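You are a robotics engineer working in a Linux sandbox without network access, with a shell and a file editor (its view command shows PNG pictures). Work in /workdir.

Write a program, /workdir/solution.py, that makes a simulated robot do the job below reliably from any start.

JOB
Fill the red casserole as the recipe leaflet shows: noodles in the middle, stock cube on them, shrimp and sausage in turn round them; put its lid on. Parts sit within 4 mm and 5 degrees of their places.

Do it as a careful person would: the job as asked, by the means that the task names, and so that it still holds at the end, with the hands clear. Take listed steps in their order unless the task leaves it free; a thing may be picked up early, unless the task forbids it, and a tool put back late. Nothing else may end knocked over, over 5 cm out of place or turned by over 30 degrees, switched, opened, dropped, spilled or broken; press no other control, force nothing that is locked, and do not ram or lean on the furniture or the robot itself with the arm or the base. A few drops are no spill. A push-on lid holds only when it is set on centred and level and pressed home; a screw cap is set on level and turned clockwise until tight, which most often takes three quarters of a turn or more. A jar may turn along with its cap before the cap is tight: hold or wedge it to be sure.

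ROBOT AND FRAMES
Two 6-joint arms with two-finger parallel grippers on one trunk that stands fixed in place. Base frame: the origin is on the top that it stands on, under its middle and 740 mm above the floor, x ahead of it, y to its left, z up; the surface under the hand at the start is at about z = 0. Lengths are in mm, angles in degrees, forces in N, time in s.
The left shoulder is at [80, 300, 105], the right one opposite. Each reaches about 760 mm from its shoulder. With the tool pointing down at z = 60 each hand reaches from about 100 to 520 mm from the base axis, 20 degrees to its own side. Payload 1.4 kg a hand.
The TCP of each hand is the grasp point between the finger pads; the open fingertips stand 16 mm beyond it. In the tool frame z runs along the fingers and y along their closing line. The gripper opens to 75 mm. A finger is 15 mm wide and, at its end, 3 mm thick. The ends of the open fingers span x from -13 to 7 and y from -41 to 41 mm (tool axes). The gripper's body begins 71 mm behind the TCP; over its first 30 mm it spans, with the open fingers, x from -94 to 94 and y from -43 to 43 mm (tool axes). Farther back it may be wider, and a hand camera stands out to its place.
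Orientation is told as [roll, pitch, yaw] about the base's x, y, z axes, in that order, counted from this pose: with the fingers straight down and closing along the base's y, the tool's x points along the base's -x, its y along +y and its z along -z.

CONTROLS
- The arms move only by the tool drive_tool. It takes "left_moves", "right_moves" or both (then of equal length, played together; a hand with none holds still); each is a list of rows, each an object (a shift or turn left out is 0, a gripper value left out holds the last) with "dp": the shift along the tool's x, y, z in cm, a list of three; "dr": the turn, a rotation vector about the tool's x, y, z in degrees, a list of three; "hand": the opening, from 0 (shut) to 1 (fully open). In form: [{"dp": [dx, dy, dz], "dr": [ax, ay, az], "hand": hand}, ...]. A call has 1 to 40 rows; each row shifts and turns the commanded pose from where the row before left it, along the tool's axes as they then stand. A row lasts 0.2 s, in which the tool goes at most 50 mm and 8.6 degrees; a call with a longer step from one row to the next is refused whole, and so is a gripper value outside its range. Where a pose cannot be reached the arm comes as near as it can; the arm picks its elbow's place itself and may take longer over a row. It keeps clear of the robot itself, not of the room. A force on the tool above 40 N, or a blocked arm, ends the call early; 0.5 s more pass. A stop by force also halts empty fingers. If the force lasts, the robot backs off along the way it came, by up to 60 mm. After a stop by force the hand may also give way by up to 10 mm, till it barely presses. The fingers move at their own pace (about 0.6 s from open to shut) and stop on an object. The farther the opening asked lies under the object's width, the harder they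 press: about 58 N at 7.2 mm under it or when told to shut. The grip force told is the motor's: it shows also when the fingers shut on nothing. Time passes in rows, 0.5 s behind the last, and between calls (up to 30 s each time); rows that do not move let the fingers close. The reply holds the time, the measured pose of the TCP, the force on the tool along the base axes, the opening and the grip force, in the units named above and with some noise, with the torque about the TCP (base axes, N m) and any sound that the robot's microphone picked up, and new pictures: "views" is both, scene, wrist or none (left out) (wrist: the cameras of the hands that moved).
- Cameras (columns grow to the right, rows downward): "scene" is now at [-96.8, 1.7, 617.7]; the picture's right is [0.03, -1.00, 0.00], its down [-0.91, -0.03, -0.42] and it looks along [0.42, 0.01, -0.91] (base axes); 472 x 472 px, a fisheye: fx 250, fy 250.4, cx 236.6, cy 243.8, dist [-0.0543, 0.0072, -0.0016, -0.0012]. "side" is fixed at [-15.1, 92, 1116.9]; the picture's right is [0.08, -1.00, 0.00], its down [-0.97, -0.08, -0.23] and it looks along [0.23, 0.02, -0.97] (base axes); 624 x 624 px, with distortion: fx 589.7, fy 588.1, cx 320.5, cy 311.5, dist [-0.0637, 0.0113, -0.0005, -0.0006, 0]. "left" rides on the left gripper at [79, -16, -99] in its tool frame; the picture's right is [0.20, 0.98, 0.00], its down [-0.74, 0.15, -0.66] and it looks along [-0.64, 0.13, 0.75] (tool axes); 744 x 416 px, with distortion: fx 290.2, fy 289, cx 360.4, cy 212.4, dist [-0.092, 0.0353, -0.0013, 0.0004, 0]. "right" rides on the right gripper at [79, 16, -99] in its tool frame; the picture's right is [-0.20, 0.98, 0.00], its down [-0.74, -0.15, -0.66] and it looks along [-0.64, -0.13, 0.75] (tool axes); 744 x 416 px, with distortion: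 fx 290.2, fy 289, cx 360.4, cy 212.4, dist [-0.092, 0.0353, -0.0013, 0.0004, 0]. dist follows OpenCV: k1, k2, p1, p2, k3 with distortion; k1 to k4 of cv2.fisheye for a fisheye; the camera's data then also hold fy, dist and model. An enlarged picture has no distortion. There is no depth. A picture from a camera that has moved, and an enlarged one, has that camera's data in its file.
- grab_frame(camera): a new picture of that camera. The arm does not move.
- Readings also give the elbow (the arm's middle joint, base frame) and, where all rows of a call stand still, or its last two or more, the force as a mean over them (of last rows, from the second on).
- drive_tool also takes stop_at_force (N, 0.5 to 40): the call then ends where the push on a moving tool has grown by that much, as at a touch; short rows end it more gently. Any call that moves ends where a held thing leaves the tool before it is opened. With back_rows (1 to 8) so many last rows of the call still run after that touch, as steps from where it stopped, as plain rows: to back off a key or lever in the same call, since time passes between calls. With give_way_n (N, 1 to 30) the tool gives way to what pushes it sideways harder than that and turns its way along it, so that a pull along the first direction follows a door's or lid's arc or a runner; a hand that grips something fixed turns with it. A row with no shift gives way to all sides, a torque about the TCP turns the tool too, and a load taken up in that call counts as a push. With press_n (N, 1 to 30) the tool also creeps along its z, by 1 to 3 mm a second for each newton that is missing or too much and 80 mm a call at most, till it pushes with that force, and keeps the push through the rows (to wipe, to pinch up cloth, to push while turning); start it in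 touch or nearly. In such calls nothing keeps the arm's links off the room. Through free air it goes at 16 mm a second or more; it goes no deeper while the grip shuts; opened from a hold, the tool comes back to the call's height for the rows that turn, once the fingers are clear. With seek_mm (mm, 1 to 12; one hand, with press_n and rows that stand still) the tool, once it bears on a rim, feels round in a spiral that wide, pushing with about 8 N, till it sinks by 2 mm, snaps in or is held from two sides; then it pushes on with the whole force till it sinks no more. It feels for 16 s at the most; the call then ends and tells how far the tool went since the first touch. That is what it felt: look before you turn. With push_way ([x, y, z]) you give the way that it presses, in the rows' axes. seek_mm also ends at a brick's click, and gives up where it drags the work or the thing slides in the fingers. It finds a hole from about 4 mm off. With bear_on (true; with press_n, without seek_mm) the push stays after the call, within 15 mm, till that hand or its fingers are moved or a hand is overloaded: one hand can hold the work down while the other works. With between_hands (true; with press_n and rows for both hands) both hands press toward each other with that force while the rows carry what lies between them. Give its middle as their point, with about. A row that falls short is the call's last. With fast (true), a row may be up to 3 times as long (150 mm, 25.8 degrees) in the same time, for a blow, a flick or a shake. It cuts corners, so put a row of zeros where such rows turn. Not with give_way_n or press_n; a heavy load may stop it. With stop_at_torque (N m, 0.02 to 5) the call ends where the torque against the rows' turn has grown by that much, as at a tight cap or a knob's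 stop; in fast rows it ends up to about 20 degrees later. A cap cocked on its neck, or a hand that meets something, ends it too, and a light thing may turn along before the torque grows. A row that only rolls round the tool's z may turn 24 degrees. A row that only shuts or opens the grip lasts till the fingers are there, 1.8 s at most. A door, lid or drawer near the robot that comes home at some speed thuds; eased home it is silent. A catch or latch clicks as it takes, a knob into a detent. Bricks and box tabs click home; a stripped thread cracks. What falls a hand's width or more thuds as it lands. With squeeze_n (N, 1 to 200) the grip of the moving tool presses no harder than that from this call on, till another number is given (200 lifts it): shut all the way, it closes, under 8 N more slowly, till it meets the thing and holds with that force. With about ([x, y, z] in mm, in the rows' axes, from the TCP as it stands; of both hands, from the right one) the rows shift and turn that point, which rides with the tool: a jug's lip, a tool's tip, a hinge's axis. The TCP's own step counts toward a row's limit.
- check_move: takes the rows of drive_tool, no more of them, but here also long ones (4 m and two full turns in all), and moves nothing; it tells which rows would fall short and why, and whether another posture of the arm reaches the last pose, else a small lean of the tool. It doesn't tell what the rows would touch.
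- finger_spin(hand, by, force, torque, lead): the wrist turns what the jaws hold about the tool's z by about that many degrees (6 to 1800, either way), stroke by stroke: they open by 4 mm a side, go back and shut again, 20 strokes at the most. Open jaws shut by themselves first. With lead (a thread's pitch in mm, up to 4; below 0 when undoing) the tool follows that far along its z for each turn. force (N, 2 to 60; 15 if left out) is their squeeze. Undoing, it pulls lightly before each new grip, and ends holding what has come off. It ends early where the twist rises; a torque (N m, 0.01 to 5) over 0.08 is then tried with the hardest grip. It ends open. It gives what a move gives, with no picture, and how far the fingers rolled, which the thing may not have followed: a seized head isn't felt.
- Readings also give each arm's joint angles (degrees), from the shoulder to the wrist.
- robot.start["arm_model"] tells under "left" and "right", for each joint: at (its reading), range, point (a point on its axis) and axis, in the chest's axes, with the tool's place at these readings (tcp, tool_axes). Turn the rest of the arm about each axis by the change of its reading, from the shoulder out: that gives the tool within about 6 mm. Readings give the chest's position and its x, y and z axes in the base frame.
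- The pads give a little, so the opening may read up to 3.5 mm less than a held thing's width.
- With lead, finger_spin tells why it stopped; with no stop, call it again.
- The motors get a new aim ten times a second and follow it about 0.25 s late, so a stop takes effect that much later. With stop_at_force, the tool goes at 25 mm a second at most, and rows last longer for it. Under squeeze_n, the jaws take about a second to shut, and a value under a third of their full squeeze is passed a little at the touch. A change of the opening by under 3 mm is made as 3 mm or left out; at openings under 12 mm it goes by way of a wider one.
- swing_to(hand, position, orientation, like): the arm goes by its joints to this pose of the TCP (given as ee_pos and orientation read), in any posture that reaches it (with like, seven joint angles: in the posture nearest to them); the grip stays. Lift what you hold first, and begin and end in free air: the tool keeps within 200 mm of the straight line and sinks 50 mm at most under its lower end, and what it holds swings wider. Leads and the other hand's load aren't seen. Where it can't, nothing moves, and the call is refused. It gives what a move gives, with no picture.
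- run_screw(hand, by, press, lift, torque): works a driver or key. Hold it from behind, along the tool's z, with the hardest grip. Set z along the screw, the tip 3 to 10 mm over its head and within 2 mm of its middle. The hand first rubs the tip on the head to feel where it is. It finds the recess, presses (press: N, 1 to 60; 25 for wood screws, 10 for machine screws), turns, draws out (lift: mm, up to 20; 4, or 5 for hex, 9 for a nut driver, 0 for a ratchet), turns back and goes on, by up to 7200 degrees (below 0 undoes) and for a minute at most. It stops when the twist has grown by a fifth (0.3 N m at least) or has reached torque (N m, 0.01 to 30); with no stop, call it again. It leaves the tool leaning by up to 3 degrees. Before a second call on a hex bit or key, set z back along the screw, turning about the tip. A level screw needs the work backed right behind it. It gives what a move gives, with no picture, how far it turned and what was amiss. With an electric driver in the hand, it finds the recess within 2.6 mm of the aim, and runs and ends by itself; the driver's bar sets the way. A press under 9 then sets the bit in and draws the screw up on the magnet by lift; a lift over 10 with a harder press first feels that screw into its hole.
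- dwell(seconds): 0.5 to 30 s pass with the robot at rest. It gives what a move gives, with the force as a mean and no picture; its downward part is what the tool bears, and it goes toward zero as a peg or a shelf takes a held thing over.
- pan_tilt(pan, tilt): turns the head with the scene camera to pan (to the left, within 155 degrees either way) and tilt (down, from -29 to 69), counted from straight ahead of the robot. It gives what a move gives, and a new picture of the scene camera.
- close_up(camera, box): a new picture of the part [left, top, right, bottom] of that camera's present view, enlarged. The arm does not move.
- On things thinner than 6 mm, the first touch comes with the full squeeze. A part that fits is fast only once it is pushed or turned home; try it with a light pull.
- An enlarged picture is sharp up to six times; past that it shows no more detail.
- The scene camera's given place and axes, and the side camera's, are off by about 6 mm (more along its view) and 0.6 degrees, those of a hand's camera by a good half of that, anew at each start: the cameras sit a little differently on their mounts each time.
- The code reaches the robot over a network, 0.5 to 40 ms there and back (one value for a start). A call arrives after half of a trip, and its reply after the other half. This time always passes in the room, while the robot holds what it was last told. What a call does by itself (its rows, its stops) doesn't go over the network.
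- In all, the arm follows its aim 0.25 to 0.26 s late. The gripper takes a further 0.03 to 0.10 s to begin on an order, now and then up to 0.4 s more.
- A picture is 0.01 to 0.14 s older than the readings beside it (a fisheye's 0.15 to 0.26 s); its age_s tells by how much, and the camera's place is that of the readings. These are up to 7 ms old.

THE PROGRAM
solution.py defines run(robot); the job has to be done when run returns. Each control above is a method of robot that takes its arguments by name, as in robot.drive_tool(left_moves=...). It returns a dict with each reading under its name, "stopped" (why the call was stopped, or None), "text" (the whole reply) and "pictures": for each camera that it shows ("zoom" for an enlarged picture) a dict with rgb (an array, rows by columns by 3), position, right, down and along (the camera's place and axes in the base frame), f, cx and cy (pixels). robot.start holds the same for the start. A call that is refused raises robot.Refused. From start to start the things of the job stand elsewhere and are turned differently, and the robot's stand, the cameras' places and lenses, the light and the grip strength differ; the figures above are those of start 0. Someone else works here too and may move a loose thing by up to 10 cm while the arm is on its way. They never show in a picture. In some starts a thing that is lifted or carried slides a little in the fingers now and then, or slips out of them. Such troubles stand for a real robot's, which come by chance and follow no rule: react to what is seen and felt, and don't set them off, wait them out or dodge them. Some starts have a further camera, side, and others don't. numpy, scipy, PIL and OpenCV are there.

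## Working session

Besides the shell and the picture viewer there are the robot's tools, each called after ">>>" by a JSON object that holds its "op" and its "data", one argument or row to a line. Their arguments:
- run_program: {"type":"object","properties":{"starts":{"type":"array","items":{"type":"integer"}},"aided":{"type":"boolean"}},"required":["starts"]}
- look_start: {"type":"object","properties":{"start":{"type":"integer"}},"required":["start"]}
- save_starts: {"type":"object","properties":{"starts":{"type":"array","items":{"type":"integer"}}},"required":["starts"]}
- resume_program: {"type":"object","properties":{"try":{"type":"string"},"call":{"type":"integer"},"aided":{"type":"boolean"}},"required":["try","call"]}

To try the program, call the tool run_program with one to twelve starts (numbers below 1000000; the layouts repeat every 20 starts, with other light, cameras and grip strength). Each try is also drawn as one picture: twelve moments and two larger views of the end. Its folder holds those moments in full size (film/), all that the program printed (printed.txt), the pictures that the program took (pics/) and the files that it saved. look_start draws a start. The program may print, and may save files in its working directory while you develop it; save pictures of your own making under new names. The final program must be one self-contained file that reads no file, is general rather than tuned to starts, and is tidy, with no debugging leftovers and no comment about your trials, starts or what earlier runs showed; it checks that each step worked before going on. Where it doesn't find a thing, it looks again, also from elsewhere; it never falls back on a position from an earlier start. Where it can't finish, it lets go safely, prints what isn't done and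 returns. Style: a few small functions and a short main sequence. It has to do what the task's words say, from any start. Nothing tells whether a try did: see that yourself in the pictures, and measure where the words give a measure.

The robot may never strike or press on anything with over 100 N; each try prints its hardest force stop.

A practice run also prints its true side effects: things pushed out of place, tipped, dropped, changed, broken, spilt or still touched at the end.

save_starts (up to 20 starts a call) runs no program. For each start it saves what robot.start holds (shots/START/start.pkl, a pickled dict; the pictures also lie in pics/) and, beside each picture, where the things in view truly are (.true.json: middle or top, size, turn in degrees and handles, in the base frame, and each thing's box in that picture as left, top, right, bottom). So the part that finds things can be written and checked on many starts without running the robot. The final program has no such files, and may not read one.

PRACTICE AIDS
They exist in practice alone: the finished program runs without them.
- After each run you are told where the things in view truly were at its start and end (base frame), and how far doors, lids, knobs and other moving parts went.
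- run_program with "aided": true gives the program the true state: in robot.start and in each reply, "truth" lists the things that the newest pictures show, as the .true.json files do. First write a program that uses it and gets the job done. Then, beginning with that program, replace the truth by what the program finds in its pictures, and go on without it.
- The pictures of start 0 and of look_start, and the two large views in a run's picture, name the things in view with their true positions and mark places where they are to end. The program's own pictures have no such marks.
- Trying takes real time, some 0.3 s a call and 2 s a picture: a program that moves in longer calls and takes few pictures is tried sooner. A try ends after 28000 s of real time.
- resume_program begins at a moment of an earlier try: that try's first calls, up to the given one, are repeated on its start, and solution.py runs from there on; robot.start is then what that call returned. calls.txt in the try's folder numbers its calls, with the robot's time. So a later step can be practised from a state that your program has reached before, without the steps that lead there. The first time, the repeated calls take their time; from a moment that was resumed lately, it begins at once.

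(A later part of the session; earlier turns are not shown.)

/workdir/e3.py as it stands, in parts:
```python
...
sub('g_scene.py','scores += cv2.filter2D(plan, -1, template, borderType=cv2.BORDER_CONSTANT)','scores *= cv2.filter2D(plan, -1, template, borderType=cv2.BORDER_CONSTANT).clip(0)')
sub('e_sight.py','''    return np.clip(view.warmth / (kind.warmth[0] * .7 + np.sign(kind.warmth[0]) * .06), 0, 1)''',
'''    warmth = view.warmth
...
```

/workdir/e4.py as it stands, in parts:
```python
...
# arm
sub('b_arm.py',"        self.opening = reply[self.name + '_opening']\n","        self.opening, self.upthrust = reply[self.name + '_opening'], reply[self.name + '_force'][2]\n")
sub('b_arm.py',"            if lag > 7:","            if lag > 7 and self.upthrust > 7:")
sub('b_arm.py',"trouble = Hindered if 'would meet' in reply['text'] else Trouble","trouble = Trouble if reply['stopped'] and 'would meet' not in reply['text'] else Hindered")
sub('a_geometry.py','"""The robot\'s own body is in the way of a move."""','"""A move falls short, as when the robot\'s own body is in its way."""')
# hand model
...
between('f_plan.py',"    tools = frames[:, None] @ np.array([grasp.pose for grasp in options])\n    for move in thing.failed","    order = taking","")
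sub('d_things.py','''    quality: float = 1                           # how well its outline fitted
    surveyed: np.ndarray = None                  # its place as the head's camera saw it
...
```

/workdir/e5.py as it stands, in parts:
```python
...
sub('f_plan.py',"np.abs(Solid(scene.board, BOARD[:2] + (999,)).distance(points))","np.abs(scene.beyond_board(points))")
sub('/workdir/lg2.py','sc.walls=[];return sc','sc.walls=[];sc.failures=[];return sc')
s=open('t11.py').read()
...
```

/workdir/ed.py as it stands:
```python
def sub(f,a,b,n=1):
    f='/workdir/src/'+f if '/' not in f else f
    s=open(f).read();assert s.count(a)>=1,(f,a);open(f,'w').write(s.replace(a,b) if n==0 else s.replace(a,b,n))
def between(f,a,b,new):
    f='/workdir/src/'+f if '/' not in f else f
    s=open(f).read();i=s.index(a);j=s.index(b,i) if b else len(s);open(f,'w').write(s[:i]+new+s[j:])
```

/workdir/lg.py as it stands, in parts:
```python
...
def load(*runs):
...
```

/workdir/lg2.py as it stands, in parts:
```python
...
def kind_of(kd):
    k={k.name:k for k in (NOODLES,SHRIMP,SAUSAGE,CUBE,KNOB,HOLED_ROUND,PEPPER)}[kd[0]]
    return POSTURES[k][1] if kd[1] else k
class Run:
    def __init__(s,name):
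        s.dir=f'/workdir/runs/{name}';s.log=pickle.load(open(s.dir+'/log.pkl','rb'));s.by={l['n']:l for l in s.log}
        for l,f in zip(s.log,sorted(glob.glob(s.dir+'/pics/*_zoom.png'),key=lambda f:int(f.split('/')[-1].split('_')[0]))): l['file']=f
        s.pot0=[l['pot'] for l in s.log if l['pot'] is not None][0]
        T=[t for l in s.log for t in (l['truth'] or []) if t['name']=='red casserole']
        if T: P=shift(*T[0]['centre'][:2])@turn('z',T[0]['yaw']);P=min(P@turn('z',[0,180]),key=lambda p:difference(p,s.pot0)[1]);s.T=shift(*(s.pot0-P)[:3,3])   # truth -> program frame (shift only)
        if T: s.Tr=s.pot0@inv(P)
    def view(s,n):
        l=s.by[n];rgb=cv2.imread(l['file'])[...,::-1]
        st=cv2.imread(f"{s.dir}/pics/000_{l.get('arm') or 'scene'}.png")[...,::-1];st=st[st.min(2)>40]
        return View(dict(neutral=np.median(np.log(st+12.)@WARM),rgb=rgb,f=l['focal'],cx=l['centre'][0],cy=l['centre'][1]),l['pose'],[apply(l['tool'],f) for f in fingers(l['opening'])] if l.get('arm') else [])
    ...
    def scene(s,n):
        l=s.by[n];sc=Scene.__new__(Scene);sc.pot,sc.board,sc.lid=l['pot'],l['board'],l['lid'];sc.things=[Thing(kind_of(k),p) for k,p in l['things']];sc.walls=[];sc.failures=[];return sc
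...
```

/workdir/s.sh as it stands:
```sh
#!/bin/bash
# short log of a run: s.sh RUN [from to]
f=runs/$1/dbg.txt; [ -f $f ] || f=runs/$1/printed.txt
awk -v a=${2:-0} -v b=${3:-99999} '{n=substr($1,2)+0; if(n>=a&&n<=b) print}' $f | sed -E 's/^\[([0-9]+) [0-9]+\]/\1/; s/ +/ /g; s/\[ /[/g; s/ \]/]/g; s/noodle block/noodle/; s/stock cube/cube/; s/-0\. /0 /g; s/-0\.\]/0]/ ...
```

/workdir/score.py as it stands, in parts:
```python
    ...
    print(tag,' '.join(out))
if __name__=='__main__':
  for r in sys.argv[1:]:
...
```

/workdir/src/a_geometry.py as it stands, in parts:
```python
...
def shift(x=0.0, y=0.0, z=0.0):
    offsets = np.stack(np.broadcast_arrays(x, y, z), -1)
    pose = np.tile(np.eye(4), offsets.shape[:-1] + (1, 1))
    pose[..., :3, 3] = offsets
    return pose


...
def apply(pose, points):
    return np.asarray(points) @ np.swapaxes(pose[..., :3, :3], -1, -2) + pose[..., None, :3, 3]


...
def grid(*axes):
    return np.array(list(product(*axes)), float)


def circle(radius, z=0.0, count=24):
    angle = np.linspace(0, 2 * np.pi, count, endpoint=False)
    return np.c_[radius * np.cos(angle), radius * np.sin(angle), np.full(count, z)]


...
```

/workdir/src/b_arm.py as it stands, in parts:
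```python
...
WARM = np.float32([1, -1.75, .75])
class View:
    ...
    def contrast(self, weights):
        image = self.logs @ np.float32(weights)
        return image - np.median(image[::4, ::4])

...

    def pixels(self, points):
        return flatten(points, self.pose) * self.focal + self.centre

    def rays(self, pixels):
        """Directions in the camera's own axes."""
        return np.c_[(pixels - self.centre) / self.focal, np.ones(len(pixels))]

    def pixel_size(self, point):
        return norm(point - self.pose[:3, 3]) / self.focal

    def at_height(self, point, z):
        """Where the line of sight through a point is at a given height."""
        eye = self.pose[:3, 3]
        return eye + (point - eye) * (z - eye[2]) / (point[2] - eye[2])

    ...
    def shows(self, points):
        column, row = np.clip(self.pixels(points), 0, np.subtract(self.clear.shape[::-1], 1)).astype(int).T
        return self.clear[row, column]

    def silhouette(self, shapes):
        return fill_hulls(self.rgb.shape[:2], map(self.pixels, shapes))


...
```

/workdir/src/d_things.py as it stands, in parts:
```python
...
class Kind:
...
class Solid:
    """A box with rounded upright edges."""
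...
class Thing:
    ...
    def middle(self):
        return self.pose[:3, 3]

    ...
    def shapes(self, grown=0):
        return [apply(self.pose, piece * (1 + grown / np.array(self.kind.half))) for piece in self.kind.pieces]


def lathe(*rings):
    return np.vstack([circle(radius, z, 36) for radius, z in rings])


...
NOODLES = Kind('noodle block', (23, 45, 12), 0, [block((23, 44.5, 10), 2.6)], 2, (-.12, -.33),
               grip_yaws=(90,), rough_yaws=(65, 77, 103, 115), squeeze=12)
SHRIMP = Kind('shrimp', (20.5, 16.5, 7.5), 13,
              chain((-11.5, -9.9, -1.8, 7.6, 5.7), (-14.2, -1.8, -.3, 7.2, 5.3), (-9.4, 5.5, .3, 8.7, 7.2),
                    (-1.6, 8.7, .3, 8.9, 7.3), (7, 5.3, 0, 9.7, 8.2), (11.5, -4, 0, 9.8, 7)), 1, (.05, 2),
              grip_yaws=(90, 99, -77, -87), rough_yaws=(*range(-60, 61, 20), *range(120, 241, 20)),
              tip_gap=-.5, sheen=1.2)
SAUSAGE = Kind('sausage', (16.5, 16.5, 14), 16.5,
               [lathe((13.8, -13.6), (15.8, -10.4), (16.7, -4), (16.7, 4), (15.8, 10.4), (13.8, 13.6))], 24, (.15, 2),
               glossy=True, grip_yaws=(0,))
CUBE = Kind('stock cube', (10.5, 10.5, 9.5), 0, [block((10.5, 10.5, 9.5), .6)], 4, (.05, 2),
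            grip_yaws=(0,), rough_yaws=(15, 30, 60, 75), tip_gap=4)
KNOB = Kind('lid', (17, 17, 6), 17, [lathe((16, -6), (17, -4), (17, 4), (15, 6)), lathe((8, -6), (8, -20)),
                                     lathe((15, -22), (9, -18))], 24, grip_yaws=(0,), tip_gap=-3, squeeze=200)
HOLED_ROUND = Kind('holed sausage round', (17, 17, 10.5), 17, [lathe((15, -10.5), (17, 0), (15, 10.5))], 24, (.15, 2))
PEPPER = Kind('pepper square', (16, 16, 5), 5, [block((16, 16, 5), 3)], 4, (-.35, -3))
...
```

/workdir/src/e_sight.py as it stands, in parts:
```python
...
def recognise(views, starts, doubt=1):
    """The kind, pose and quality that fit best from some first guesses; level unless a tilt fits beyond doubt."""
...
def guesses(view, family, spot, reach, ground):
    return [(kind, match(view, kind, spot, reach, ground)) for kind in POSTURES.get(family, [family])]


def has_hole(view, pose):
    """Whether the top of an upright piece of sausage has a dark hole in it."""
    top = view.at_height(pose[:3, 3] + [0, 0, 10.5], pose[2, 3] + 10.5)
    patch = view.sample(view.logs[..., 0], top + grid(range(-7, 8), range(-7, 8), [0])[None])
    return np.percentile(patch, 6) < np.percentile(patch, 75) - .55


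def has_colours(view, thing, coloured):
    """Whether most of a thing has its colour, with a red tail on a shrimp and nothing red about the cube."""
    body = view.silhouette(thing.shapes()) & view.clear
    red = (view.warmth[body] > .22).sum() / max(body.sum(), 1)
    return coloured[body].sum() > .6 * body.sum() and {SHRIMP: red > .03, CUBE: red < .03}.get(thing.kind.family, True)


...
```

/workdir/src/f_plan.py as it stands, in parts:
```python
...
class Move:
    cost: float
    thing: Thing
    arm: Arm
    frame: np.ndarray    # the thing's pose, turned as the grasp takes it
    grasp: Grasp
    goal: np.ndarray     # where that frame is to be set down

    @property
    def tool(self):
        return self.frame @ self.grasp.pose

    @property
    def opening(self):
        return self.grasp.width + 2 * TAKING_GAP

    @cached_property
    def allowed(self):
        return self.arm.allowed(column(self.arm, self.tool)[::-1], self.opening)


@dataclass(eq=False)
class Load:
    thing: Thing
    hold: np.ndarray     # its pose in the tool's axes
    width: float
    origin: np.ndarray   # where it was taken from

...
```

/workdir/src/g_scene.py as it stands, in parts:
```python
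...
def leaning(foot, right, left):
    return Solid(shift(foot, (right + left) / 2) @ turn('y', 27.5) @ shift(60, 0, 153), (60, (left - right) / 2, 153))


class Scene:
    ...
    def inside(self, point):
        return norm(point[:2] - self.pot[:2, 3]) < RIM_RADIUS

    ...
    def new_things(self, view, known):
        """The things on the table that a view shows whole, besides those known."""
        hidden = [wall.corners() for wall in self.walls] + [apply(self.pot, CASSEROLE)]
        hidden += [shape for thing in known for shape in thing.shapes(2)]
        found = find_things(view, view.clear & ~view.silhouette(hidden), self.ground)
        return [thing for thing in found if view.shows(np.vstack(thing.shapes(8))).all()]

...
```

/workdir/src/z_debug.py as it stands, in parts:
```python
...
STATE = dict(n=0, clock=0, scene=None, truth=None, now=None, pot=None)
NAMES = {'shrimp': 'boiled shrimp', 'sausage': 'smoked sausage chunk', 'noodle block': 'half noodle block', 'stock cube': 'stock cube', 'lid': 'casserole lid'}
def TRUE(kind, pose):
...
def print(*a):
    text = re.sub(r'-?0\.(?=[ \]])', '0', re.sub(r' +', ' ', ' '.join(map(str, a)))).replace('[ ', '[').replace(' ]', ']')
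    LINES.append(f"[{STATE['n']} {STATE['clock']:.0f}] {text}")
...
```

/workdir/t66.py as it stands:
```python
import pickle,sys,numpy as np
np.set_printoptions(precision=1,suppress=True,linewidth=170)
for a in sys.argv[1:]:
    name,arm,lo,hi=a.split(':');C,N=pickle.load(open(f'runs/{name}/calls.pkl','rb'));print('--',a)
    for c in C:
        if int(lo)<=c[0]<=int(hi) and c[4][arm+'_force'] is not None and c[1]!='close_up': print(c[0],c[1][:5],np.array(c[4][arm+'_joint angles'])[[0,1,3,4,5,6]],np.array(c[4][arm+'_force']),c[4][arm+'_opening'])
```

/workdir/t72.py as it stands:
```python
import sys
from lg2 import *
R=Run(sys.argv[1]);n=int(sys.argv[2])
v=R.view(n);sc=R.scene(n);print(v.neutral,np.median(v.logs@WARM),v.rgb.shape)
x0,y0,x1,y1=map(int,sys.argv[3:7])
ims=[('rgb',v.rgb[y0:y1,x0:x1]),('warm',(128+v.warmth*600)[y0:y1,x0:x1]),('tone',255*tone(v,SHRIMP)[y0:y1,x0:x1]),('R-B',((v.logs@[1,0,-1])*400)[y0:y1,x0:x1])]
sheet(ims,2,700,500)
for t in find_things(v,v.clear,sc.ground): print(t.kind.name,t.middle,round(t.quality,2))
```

```bash
cd /workdir; cat t42.py; python3 - <<'E'
import pickle,numpy as np
C,N=pickle.load(open('runs/029_start45/calls.pkl','rb'))
for c in C:
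    if 405<=c[0]<=422 and c[3]:
        print(c[0],c[1],c[4]['left_opening'],[(t['name'][7:10],*map(int,t['centre']),int(t['yaw']),t['tilt']) for t in c[3] if t['name'] in('boiled shrimp','half noodle block')])
E
```

```text
# true poses of one kind around given calls: t42.py RUN word n...
import pickle,sys,numpy as np
C,N=pickle.load(open(f'runs/{sys.argv[1]}/calls.pkl','rb'));C={c[0]:c for c in C}
for a in sys.argv[3:]:
    lo,hi=map(int,a.split('-'));last=None;print('--')
    for n in range(lo,hi+1):
        c=C[n];T=[(*map(int,t['centre']),int(t['yaw']),t['tilt']) for t in (c[3] or []) if sys.argv[2] in t['name']]
        if T!=last: print(n,c[1][:5],T,c[4]['left_opening'],c[4]['right_opening'])
        last=T
405 drive_tool 36.9 [('shr', 232, -52, 16, 86, 0), ('shr', 546, -139, 7, -165, 0), ('shr', 168, 134, 12, 82, 0), ('shr', 269, 78, 12, 172, 0), ('odl', 245, 133, 17, -91, 0), ('odl', 258, 182, 17, 84, 0)]
406 drive_tool 36.9 [('shr', 232, -52, 16, 86, 0), ('shr', 546, -139, 7, -165, 0), ('shr', 168, 134, 12, 82, 0), ('shr', 269, 78, 12, 172, 0), ('odl', 245, 133, 17, -91, 0), ('odl', 258, 182, 17, 84, 0)]
407 drive_tool 44.7 [('shr', 232, -52, 16, 86, 0), ('shr', 546, -139, 7, -165, 0), ('shr', 168, 134, 12, 82, 0), ('shr', 269, 78, 12, 172, 0), ('odl', 245, 133, 17, -91, 0), ('odl', 258, 182, 17, 84, 0)]
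408 drive_tool 44.7 [('shr', 231, -51, 16, 85, 0), ('shr', 546, -139, 7, -165, 0), ('shr', 168, 134, 12, 82, 0), ('shr', 269, 78, 12, 172, 0), ('odl', 245, 133, 17, -91, 0), ('odl', 258, 182, 17, 84, 0)]
409 drive_tool 44.7 [('shr', 231, -51, 16, 85, 0), ('shr', 546, -139, 7, -165, 0), ('shr', 168, 134, 12, 82, 0), ('shr', 269, 78, 12, 172, 0), ('odl', 245, 133, 17, -91, 0), ('odl', 258, 182, 17, 84, 0)]
410 drive_tool 44.7 [('shr', 231, -51, 16, 85, 0), ('shr', 546, -139, 7, -165, 0), ('shr', 168, 134, 12, 82, 0), ('shr', 269, 78, 12, 172, 0), ('odl', 245, 133, 17, -91, 0), ('odl', 258, 182, 17, 84, 0)]
411 drive_tool 44.7 [('shr', 231, -51, 16, 85, 0), ('shr', 546, -139, 7, -165, 0), ('shr', 168, 134, 12, 82, 0), ('shr', 269, 78, 12, 172, 0), ('odl', 245, 133, 17, -91, 0), ('odl', 258, 182, 17, 84, 0)]
412 close_up None [('shr', 231, -51, 16, 85, 0), ('shr', 546, -139, 7, -165, 0), ('shr', 168, 134, 12, 82, 0), ('shr', 269, 78, 12, 172, 0), ('odl', 245, 133, 17, -91, 0), ('odl', 258, 182, 17, 84, 0)]
413 close_up None [('shr', 231, -51, 16, 85, 0), ('shr', 546, -139, 7, -165, 0), ('shr', 168, 134, 12, 82, 0), ('shr', 269, 78, 12, 172, 0), ('odl', 245, 133, 17, -91, 0), ('odl', 258, 182, 17, 84, 0)]
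414 close_up None [('shr', 231, -51, 16, 85, 0), ('shr', 546, -139, 7, -165, 0), ('shr', 168, 134, 12, 82, 0), ('shr', 269, 78, 12, 172, 0), ('odl', 245, 133, 17, -91, 0), ('odl', 258, 182, 17, 84, 0)]
415 close_up None [('shr', 231, -51, 16, 85, 0), ('shr', 546, -139, 7, -165, 0), ('shr', 168, 134, 12, 82, 0), ('shr', 269, 78, 12, 172, 0), ('odl', 245, 133, 17, -91, 0), ('odl', 258, 182, 17, 84, 0)]
416 close_up None [('shr', 231, -51, 16, 85, 0), ('shr', 546, -139, 7, -165, 0), ('shr', 168, 134, 12, 82, 0), ('shr', 269, 78, 12, 172, 0), ('odl', 245, 133, 17, -91, 0), ('odl', 258, 182, 17, 84, 0)]
417 drive_tool 44.7 [('shr', 231, -51, 16, 85, 0), ('shr', 546, -139, 7, -165, 0), ('shr', 168, 134, 12, 82, 0), ('shr', 269, 78, 12, 172, 0), ('odl', 245, 133, 17, -91, 0), ('odl', 258, 182, 17, 84, 0)]
418 close_up None [('shr', 231, -51, 16, 85, 0), ('shr', 546, -139, 7, -165, 0), ('shr', 168, 134, 12, 82, 0), ('shr', 269, 78, 12, 172, 0), ('odl', 245, 133, 17, -91, 0), ('odl', 258, 182, 17, 84, 0)]
419 close_up None [('shr', 231, -51, 16, 85, 0), ('shr', 546, -139, 7, -165, 0), ('shr', 168, 134, 12, 82, 0), ('shr', 269, 78, 12, 172, 0), ('odl', 245, 133, 17, -91, 0), ('odl', 258, 182, 17, 84, 0)]
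420 close_up None [('shr', 231, -51, 16, 85, 0), ('shr', 546, -139, 7, -165, 0), ('shr', 168, 134, 12, 82, 0), ('shr', 269, 78, 12, 172, 0), ('odl', 245, 133, 17, -91, 0), ('odl', 258, 182, 17, 84, 0)]
421 close_up None [('shr', 231, -51, 16, 85, 0), ('shr', 546, -139, 7, -165, 0), ('shr', 168, 134, 12, 82, 0), ('shr', 269, 78, 12, 172, 0), ('odl', 245, 133, 17, -91, 0), ('odl', 258, 182, 17, 84, 0)]
422 close_up None [('shr', 231, -51, 16, 85, 0), ('shr', 546, -139, 7, -165, 0), ('shr', 168, 134, 12, 82, 0), ('shr', 269, 78, 12, 172, 0), ('odl', 245, 133, 17, -91, 0), ('odl', 258, 182, 17, 84, 0)]
```

```bash
cd /workdir; python3 t42.py 029_start45 shrimp 379-406 | cut -c1-200;  python3 t42.py 029_start45 noodle 379-406 | cut -c1-200; W=175 ./s.sh 029_start45 379 410; python3 t66.py 029_start45:left:392:409
```

```text
--
379 close [(224, 238, 12, -9, 0), (546, -139, 7, -165, 0), (168, 134, 12, 82, 0), (269, 78, 12, 172, 0)] None None
399 drive [(223, 238, 12, -13, 0), (546, -139, 7, -165, 0), (168, 134, 12, 82, 0), (269, 78, 12, 172, 0)] 36.9 74.4
400 drive [(225, 239, 114, -12, 0), (546, -139, 7, -165, 0), (168, 134, 12, 82, 0), (269, 78, 12, 172, 0)] 36.9 74.4
401 drive [(229, -49, 105, 86, 0), (546, -139, 7, -165, 0), (168, 134, 12, 82, 0), (269, 78, 12, 172, 0)] 36.6 74.4
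403 drive [(230, -51, 31, 86, 1), (546, -139, 7, -165, 0), (168, 134, 12, 82, 0), (269, 78, 12, 172, 0)] 36.9 74.4
404 drive [(231, -50, 19, 86, 1), (546, -139, 7, -165, 0), (168, 134, 12, 82, 0), (269, 78, 12, 172, 0)] 36.9 74.4
405 drive [(232, -52, 16, 86, 0), (546, -139, 7, -165, 0), (168, 134, 12, 82, 0), (269, 78, 12, 172, 0)] 36.9 74.4
--
379 close [(245, 134, 17, -91, 0), (249, 181, 17, 87, 0)] None None
393 drive [(245, 134, 17, -91, 0), (250, 181, 17, 87, 0)] 50.7 74.4
399 drive [(245, 133, 17, -91, 0), (258, 182, 17, 84, 0)] 36.9 74.4
379 no0.55 no0.44 sh0.40 sh0.28 sh0.70
380 move shrimp [229 243 13] left 68 -> [229 240 12] 0.0
383 size shrimp [-1.2 -0.1 -0.1] 0.91
389 meas shr tilt 0.0 q 0.91 <1.3 0.6 -0.0 -0 t0>
389 hover [0 0 -0.4 0 0 0.2] cost 81 tool 0.0
399 grip 36.9 of 40.8 left [-0.3 1.1 -1.1 -0.1 1.1 0.5] <1.3 0.6 -0.0 -0 t0> <0.3 0.6 -0.0 -4 t0>
402 held [-1.3 1.1 0.6 -0.7 -2 -4.3] 0.93 36.6 <-3.4 -2.1 -0.5 -3 t0>
409 down [-0.2 -0.8 0.1 0.2 0 -0.1] error [-1.2 -0.1 0] <-3.0 -3.2 -0.5 -4 t0> <-4.0 -2.2 -0.5 -5 t0>
-- 029_start45:left:392:409
392 drive [ 30.1  -5.3 134.1  55.7  91.2 -39.8] [-0.6  1.2  3. ] 51.0
393 drive [ 30.2  -4.8 134.1  55.3  91.8 -39.1] [-2.9  1.1  6.7] 50.7
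394 drive [ 30.1  -4.8 134.1  55.3  91.8 -39. ] [-2.9  1.2  7.1] 50.7
395 drive [ 30.1  -4.7 134.1  55.4  91.8 -39.1] [-5.1  0.4  7.5] 50.7
396 drive [ 30.1  -4.7 134.   55.4  91.8 -39.2] [-4.9  1.3  8.2] 50.7
397 drive [ 30.1  -4.7 134.   55.4  91.8 -39.3] [-4.5  0.7  8.8] 50.7
398 drive [ 30.3  -4.6 134.   55.4  92.1 -39.3] [-4.6  0.5  9.1] 50.7
399 drive [ 30.3  -4.3 133.9  55.3  92.6 -39.5] [-4.6  0.2  9.2] 36.9
400 drive [ 29.4 -10.  114.7  79.8  92.6 -40. ] [-0.3 -2.3 -4.8] 36.9
401 drive [55.3 29.2 70.3 84.1 89.7 83.6] [-5.6  8.7 -4.1] 36.6
403 drive [55.8 31.2 84.2 68.4 90.9 84.9] [-1.3 -0.2  3.3] 36.9
404 drive [55.3 31.9 85.9 66.1 90.5 84.5] [-0.9  0.3  3.1] 36.9
405 drive [55.2 32.2 86.1 65.3 90.1 84.3] [-3.4  3.2  3. ] 36.9
406 drive [55.2 32.2 86.2 65.6 90.1 84.3] [-2.9  2.9  3.9] 36.9
407 drive [55.1 32.2 86.2 66.  89.8 84.2] [-1.3  0.4  3.3] 44.7
408 drive [54.9 29.9 86.3 66.9 89.7 84.1] [ 3.6 -5.4 -1. ] 44.7
409 drive [54.5 28.9 69.1 85.4 89.8 83.7] [-5.9  8.1 -3.9] 44.7
```

```bash
cd /workdir; cp -r src src_029; cat emu.py | head -60; cat ed.py; for r in runs/02[0-8]_*; do python3 - $r <<'E'
import pickle,sys,collections
try:
    L=pickle.load(open(sys.argv[1]+'/log.pkl','rb'))
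    print(sys.argv[1],sum('scan' in l['by'] for l in L),end='; ')
except Exception as e: print(sys.argv[1],'x',end='; ')
E
done
```

```text
from lg import *
def emulate(full,box):
    K=np.array([[full['f'],0,full['cx']],[0,full['fy'],full['cy']],[0,0,1.]]);D=np.array(full['dist'],float)
    l,t,r,b=box;P=np.array([[(l+r)/2,(t+b)/2],[l,t],[r,t],[l,b],[r,b]],float)
    u=cv2.fisheye.undistortPoints(P[None],K,D)[0];rays=np.c_[u,np.ones(5)];z=rays[0]/norm(rays[0]);x=np.cross([0,1,0],z);x/=norm(x);R=np.c_[x,np.cross(z,x),z]
    loc=rays@R;f=236/np.abs(loc[:,:2]/loc[:,2:]).max()
    g=np.dstack([*np.meshgrid(np.arange(472.),np.arange(472.)),np.zeros((472,472))]);g=(g-[236,236,-f])@R.T
    px=cv2.fisheye.distortPoints((g[...,:2]/g[...,2:]).reshape(1,-1,2),K,D).reshape(472,472,2).astype(np.float32)
    A=np.c_[full['right'],full['down'],full['along']]@R
    return dict(rgb=cv2.remap(full['rgb'],px,None,cv2.INTER_CUBIC),f=f,cx=236,cy=236,position=full['position'],right=A[:,0],down=A[:,1],along=A[:,2])
class Emu:
    def __init__(s,S): s.n=0;s.S=S;s.start=dict(pictures=dict(scene=S['full']))
    def pan_tilt(s,**k): return dict(pictures=dict(scene=s.S['full']))
    def close_up(s,camera,box): s.n+=1;return dict(pictures=dict(zoom=s.S['all'] if box==[0,0,472,472] else s.S['pot'] if s.n==2 else emulate(s.S['full'],box)))
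def sub(f,a,b,n=1):
    f='/workdir/src/'+f if '/' not in f else f
    s=open(f).read();assert s.count(a)>=1,(f,a);open(f,'w').write(s.replace(a,b) if n==0 else s.replace(a,b,n))
def between(f,a,b,new):
    f='/workdir/src/'+f if '/' not in f else f
    s=open(f).read();i=s.index(a);j=s.index(b,i) if b else len(s);open(f,'w').write(s[:i]+new+s[j:])
runs/020_start1 x; runs/021_start0 84; runs/021_start1 74; runs/021_start14 52; runs/021_start19 54; runs/021_start2 62; runs/021_start3 78; runs/021_start5 54; runs/021_start8 48; runs/022_start10 18; runs/022_start12 74; runs/022_start13 346; runs/022_start2 12; runs/022_start6 22; runs/022_start9 26; runs/023_start6 x; runs/023_start7 x; runs/024_start12 2; runs/024_start13 2; runs/024_start2 2; runs/024_start7 2; runs/025_start2 x; runs/025_start7 x; runs/026_start2 x; runs/027_start4 x; runs/028_start40 66; runs/028_start42 224; runs/028_start43 64; runs/028_start46 64; runs/028_start49 80; runs/028_start53 180; 
```

```bash
cd /workdir; cat > t77.py <<'E'
# regression of the head's survey on logged scan views
from lg2 import *
import multiprocessing as mp
FAM={'boiled shrimp':SHRIMP,'smoked sausage chunk':SAUSAGE,'half noodle block':NOODLES,'stock cube':CUBE}
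def job(name):
    R=Run(name);S=[l for l in R.log if 'scan' in l['by']];firsts=[i for i,l in enumerate(S) if i==0 or R.log[R.log.index(l)-1] is not S[i-1]]
    out=[];tot=0;t0=time.time()
    for i in {firsts[0],firsts[len(firsts)//3]}:
        l=S[i];sc=R.scene(l['n']);sc.things=[];sc.walls=[];found=[];T={}
        vs=[R.view(m['n']) for m in S[i:i+2]]
        foot=R.pot0[0,3]+185;y=R.pot0[1,3];sc.walls=[leaning(foot,y-210,900),leaning(foot,-900,y-390),Solid(shift(foot+250),(50,900,400))]
        for v,m in zip(vs,S[i:i+2]):
            found+=sc.new_things(v,found)
            for t in m['truth'] or []: T[t['name'],tuple(t['centre'])]=t
        if not T: continue
        pot=[t for t in T.values() if t['name']=='red casserole']
        P={k:(R.T@np.r_[t['centre'],1])[:3] for k,t in T.items()}
        for k,t in T.items():
            if t['name'] in FAM and not sc.inside(P[k]) and any(v.shows(P[k]+grid((-35,35),(-35,35),(0,20))).all() for v in vs):
                tot+=1;c=[f for f in found if norm((f.middle-P[k])[:2])<14]
                if not c: out.append(f"{l['n']} miss {t['name'][:9]}{P[k].round()}t{t['tilt']}")
                elif c[0].kind.family is not FAM[t['name']]: out.append(f"{l['n']} {t['name'][:9]} as {c[0].kind.name} {c[0].quality:.2f}")
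        for f in found:
            if f.kind.family in FAM.values() and not any(t['name'] in FAM and norm((f.middle-P[k])[:2])<14 for k,t in T.items()): out.append(f"{l['n']} false {f.kind.name}{f.middle.round()} {f.quality:.2f}")
    return name,tot,round(time.time()-t0),out
if __name__=='__main__':
    names=sys.argv[1:] or [r.split('/')[-1] for r in sorted(glob.glob('runs/02[1289]_*')+glob.glob('runs/03*')) if glob.glob(r+'/log.pkl')]
    with mp.Pool(2) as p:
        res=p.map(job,names,1)
    for r in res:
        if r[3]: print(*r)
    print(sum(r[1] for r in res),'things',sum(len(r[3]) for r in res),'errors',sum(r[2] for r in res),'s')
E
OMP_NUM_THREADS=1 python3 t77.py
```

```text
021_start0 19 1 ['55 boiled sh as holed sausage round 0.77']
021_start2 16 1 ['55 miss smoked sa[626. -64.  14.]t0', '55 false shrimp[643. -65.   8.] 0.52', '389 miss smoked sa[626. -64.  14.]t0', '389 false shrimp[644. -66.   8.] 0.57']
022_start10 22 2 ['32 miss boiled sh[ 605. -245.    7.]t0', '261 miss boiled sh[ 605. -245.    7.]t0']
022_start13 11 4 ['556 false sausage[274. 690.  26.] 0.53', '556 false shrimp[199. 615.   8.] 0.61', '556 false shrimp[497. 987.   7.] 0.64', '556 false shrimp[471. 857.   7.] 0.44']
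022_start2 22 2 ['32 miss smoked sa[626. -64.  14.]t0', '32 false shrimp[643. -65.   8.] 0.52', '139 miss smoked sa[626. -64.  14.]t0', '139 false shrimp[643. -65.   8.] 0.51']
028_start49 17 1 ['55 boiled sh as holed sausage round 0.81']
029_start50 17 1 ['57 miss boiled sh[ 601. -233.    7.]t0', '282 miss boiled sh[ 601. -233.    7.]t0']
029_start51 19 2 ['57 miss boiled sh[208. -61.  11.]t22', '57 miss boiled sh[ 258. -152.   16.]t0', '57 miss boiled sh[320. -88.  16.]t0', '57 smoked sa as shrimp 0.55', '57 false shrimp[ 258. -383.    8.] 0.54', '476 miss boiled sh[208. -61.  11.]t23', '476 miss boiled sh[ 258. -152.   16.]t0', '476 miss boiled sh[320. -88.  16.]t0', '476 smoked sa as shrimp 0.56', '476 false shrimp[ 258. -382.    8.] 0.53']
029_start58 17 1 ['57 miss smoked sa[ 674. -172.   14.]t0', '388 miss smoked sa[ 674. -172.   14.]t0']
575 things 30 errors 47 s
```

```bash
cd /workdir; python3 - <<'E'
from ed import *
between('a_geometry.py','''    @cached_property
    def warmth''','''    def pixels(''','''    @cached_property
    def warmth(self):
        """Red and brown are positive, yellow and green negative; wood, white and grey are zero."""
        image = self.logs @ WARM
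        image = image - np.clip(np.median(image[::4, ::4]), self.neutral - .015, self.neutral + .015)
        reach = cv2.getStructuringElement(cv2.MORPH_ELLIPSE, (int(self.focal / 90) * 2 + 1,) * 2)
        near_by = np.clip(2 * cv2.dilate(image, reach) - .1, 0, .12)
        burnt_out = np.clip((self.rgb[..., 0] - 236) / 12, 0, 1) * np.clip(self.logs @ [20, 0, -20] - 1.4, 0, 1)
        return image + burnt_out * (near_by > 0) * np.maximum(near_by - image, 0)

''')
between('e_sight.py','def has_colours','''

# ---''' if False else None,'''def coloured(view, kind):
    low, high = sorted(kind.warmth)
    return (view.warmth > low) & (view.warmth < high) & ((view.contrast([1, -1, 0]) > 0) | (low < 0))


def has_colours(view, thing, free):
    """Whether most of a thing has its colour, with a red tail on a shrimp and nothing red about the cube."""
    body = view.silhouette(thing.shapes()) & view.clear
    red = (view.warmth[body] > .22).sum() / max(body.sum(), 1)
    mostly = (coloured(view, thing.kind) & free)[body].sum() > .6 * body.sum()
    return mostly and {SHRIMP: red > .03, CUBE: red < .03}.get(thing.kind.family, True)


def identify(view, families, spot, free, ground):
    """The thing that fits best near a spot, if any does."""
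    things = [Thing(*recognise([view], guesses(view, family, spot, int(max(family.half)), ground)))
              for family in families]
    best = max((thing for thing in things if thing.quality > .4 and has_colours(view, thing, free)),
               key=lambda thing: thing.quality, default=None)
    if best and best.kind is SAUSAGE and has_hole(view, best.pose):
        best.kind = OTHER
    return best


def find_things(view, free, ground):
    """The things within the free part of a picture."""
    things = []
    for families in ((SAUSAGE, SHRIMP, CUBE), (PEPPER,), (NOODLES,)):
        mask = cv2.morphologyEx(np.uint8(coloured(view, families[-1]) & free), cv2.MORPH_CLOSE, np.ones((3, 3)))
        for _ in range(30):
            _, deepest, _, pixel = cv2.minMaxLoc(cv2.distanceTransform(mask, cv2.DIST_L2, 3))
            spot = view.at_height(apply(view.pose, view.rays([pixel]))[0], 20)
            likely = [family for family in families if deepest * view.pixel_size(spot) > .55 * min(family.half)]
            if not likely:
                break
            cv2.circle(mask, pixel, int(deepest * 1.3), 0, -1)
            thing = identify(view, likely, spot, free, ground)
            if thing:
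                things.append(thing)
                free = free & ~view.silhouette(thing.shapes(2))
                mask &= free
    return things
''')
sub('d_things.py',"HOLED_ROUND = Kind('holed sausage round', (17, 17, 10.5), 17, [lathe((15, -10.5), (17, 0), (15, 10.5))], 24, (.15, 2))","OTHER = Kind('thing that is not in the recipe', (17, 17, 10.5), 17, [lathe((15, -10.5), (17, 0), (15, 10.5))], 24,\n             (.15, 2))")
sub('lg2.py'.join(['/workdir/','']),"k={k.name:k for k in (NOODLES,SHRIMP,SAUSAGE,CUBE,KNOB,HOLED_ROUND,PEPPER)}[kd[0]]","k={k.name:k for k in (NOODLES,SHRIMP,SAUSAGE,CUBE,KNOB,PEPPER)}.get(kd[0],OTHER)")
E
OMP_NUM_THREADS=1 python3 t77.py;python3 t72.py 029_start51 263 20 100 420 380
```

```text
021_start0 19 1 ['55 boiled sh as holed sausage round 0.77']
021_start2 16 1 ['55 miss smoked sa[626. -64.  14.]t0', '55 false shrimp[643. -65.   8.] 0.52', '389 miss smoked sa[626. -64.  14.]t0', '389 false shrimp[644. -66.   8.] 0.57']
022_start10 22 2 ['32 miss boiled sh[ 605. -245.    7.]t0', '261 miss boiled sh[ 605. -245.    7.]t0']
022_start13 11 5 ['556 false sausage[274. 690.  26.] 0.53', '556 false shrimp[199. 615.   8.] 0.61', '556 false shrimp[497. 987.   7.] 0.64', '556 false shrimp[471. 857.   7.] 0.44']
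022_start2 22 2 ['32 miss smoked sa[626. -64.  14.]t0', '32 false shrimp[643. -65.   8.] 0.52', '139 miss smoked sa[626. -64.  14.]t0', '139 false shrimp[643. -65.   8.] 0.51']
028_start49 17 1 ['55 boiled sh as holed sausage round 0.81']
029_start50 17 1 ['57 miss boiled sh[ 601. -233.    7.]t0', '282 miss boiled sh[ 601. -233.    7.]t0']
029_start51 19 2 ['57 miss boiled sh[208. -61.  11.]t22', '57 miss boiled sh[ 258. -152.   16.]t0', '57 miss boiled sh[320. -88.  16.]t0', '57 smoked sa as shrimp 0.55', '57 false shrimp[ 258. -383.    8.] 0.54', '476 miss boiled sh[208. -61.  11.]t23', '476 miss boiled sh[ 258. -152.   16.]t0', '476 miss boiled sh[320. -88.  16.]t0', '476 smoked sa as shrimp 0.56', '476 false shrimp[ 258. -382.    8.] 0.53']
029_start58 17 1 ['57 miss smoked sa[ 674. -172.   14.]t0', '388 miss smoked sa[ 674. -172.   14.]t0']
575 things 30 errors 47 s
-0.013904204177664692 -0.017657638 (472, 472, 3)
sausage [ 254.3 -273.7   16.5] 0.95
holed sausage round [ 253.4 -314.6   14. ] 0.97
holed sausage round [ 315.3 -313.7   14. ] 0.98
sausage [ 265.3 -203.7   23. ] 0.97
sausage [ 431.2 -221.1   23. ] 0.98
pepper square [ 317.9 -378.     5.1] 0.68
pepper square [ 380.2 -377.6    5.1] 0.65
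pepper square [ 379.4 -314.5    5.1] 0.67
shrimp [ 333.  -161.6   16.5] 0.57
shrimp [ 257.7 -383.     7.5] 0.56Traceback (most recent call last):
  File "<stdin>", line 2, in <module>
  File "/workdir/ed.py", line 6, in between
    s=open(f).read();i=s.index(a);j=s.index(b,i) if b else len(s);open(f,'w').write(s[:i]+new+s[j:])
                       ~~~~~~~^^^
ValueError: substring not found
```

View /workdir/v/a.png

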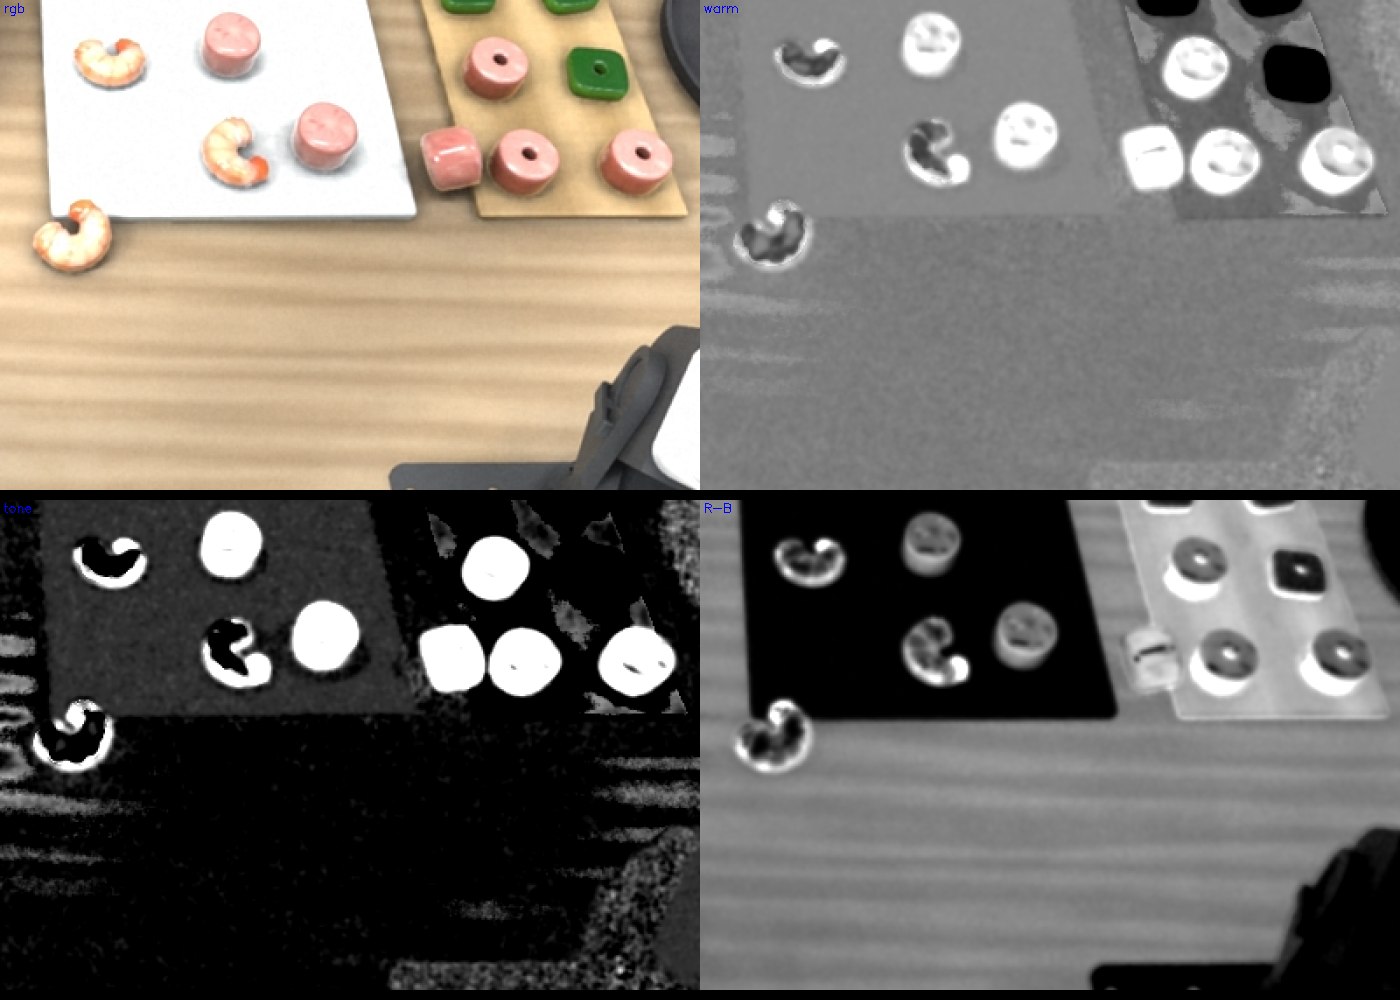

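```bash
cd /workdir; python3 - <<'E'
from ed import *
between('b_arm.py','''    @cached_property
    def warmth''','''    def pixels(''','''    @cached_property
    def warmth(self):
        """Red and brown are positive, yellow and green negative; wood, white and grey are zero."""
        image = self.logs @ WARM
        image = image - np.clip(np.median(image[::4, ::4]), self.neutral - .015, self.neutral + .015)
        reach = cv2.getStructuringElement(cv2.MORPH_ELLIPSE, (int(self.focal / 90) * 2 + 1,) * 2)
        near_by = np.clip(2 * cv2.dilate(image, reach) - .1, 0, .12)
        burnt_out = np.clip((self.rgb[..., 0] - 236) / 12, 0, 1) * np.clip(self.logs @ [20, 0, -20] - 1.4, 0, 1)
        return image + burnt_out * (near_by > 0) * np.maximum(near_by - image, 0)

''')
between('e_sight.py','def has_colours',None,'''def coloured(view, kind):
    low, high = sorted(kind.warmth)
    return (view.warmth > low) & (view.warmth < high) & ((view.contrast([1, -1, 0]) > 0) | (low < 0))


def has_colours(view, thing, free):
    """Whether most of a thing has its colour, with a red tail on a shrimp and nothing red about the cube."""
    body = view.silhouette(thing.shapes()) & view.clear
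    red = (view.warmth[body] > .22).sum() / max(body.sum(), 1)
    mostly = (coloured(view, thing.kind) & free)[body].sum() > .6 * body.sum()
    return mostly and {SHRIMP: red > .03, CUBE: red < .03}.get(thing.kind.family, True)


def identify(view, families, spot, free, ground):
    """The thing that fits best near a spot, if any does."""
    things = [Thing(*recognise([view], guesses(view, family, spot, int(max(family.half)), ground)))
              for family in families]
    best = max((thing for thing in things if thing.quality > .4 and has_colours(view, thing, free)),
               key=lambda thing: thing.quality, default=None)
    if best and best.kind is SAUSAGE and has_hole(view, best.pose):
        best.kind = OTHER
    return best


def find_things(view, free, ground):
    """The things within the free part of a picture."""
    things = []
    for families in ((SAUSAGE, SHRIMP, CUBE), (PEPPER,), (NOODLES,)):
        mask = cv2.morphologyEx(np.uint8(coloured(view, families[-1]) & free), cv2.MORPH_CLOSE, np.ones((3, 3)))
        for _ in range(30):
            _, deepest, _, pixel = cv2.minMaxLoc(cv2.distanceTransform(mask, cv2.DIST_L2, 3))
            spot = view.at_height(apply(view.pose, view.rays([pixel]))[0], 20)
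            likely = [family for family in families if deepest * view.pixel_size(spot) > .55 * min(family.half)]
            if not likely:
                break
            cv2.circle(mask, pixel, int(deepest * 1.3), 0, -1)
            thing = identify(view, likely, spot, free, ground)
            if thing:
                things.append(thing)
                free = free & ~view.silhouette(thing.shapes(2))
                mask &= free
    return things
''')
sub('d_things.py',"HOLED_ROUND = Kind('holed sausage round', (17, 17, 10.5), 17, [lathe((15, -10.5), (17, 0), (15, 10.5))], 24, (.15, 2))","OTHER = Kind('thing that is not in the recipe', (17, 17, 10.5), 17, [lathe((15, -10.5), (17, 0), (15, 10.5))], 24,\n             (.15, 2))")
sub('/workdir/lg2.py',"k={k.name:k for k in (NOODLES,SHRIMP,SAUSAGE,CUBE,KNOB,HOLED_ROUND,PEPPER)}[kd[0]]","k={k.name:k for k in (NOODLES,SHRIMP,SAUSAGE,CUBE,KNOB,PEPPER)}.get(kd[0],OTHER)")
E
OMP_NUM_THREADS=1 python3 t77.py;python3 t72.py 029_start51 263 20 100 420 380
```

```text
021_start2 16 3 ['55 miss smoked sa[626. -64.  14.]t0', '55 false shrimp[643. -65.   8.] 0.52', '389 miss smoked sa[626. -64.  14.]t0', '389 false shrimp[644. -66.   8.] 0.57']
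022_start10 22 3 ['32 miss boiled sh[ 605. -245.    7.]t0', '261 miss boiled sh[ 605. -245.    7.]t0']
022_start13 11 6 ['556 false shrimp[270. 687.  16.] 0.57', '556 false shrimp[199. 615.   8.] 0.61', '556 false shrimp[497. 987.   7.] 0.64', '556 false shrimp[471. 857.   7.] 0.44', '556 false shrimp[284. 709.  17.] 0.41']
022_start2 22 3 ['32 miss smoked sa[626. -64.  14.]t0', '32 false shrimp[643. -65.   8.] 0.52', '139 miss smoked sa[626. -64.  14.]t0', '139 false shrimp[643. -65.   8.] 0.51']
029_start50 17 3 ['57 miss boiled sh[ 601. -233.    7.]t0', '282 miss boiled sh[ 601. -233.    7.]t0']
029_start51 19 3 ['57 miss boiled sh[208. -61.  11.]t22', '57 miss boiled sh[ 258. -152.   16.]t0', '476 miss boiled sh[208. -61.  11.]t23', '476 miss boiled sh[ 258. -152.   16.]t0', '476 false shrimp[ 258. -382.    8.] 0.51']
029_start58 17 2 ['57 miss smoked sa[ 674. -172.   14.]t0', '388 miss smoked sa[ 674. -172.   14.]t0']
575 things 24 errors 103 s
-0.013904204177664692 -0.017657638 (472, 472, 3)
thing that is not in the recipe [ 253.4 -314.5   14. ] 0.97
thing that is not in the recipe [ 315.2 -313.6   14. ] 0.98
sausage [ 254.3 -273.7   16.5] 0.96
sausage [ 265.4 -203.7   23. ] 0.98
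sausage [ 326.7 -159.    23. ] 0.97
sausage [ 431.5 -221.3   23. ] 0.97
shrimp [ 257.9 -381.9    7.5] 0.51
pepper square [ 317.9 -378.     5.1] 0.68
pepper square [ 380.1 -377.6    5.1] 0.66
pepper square [ 379.3 -314.5    5.1] 0.67
```

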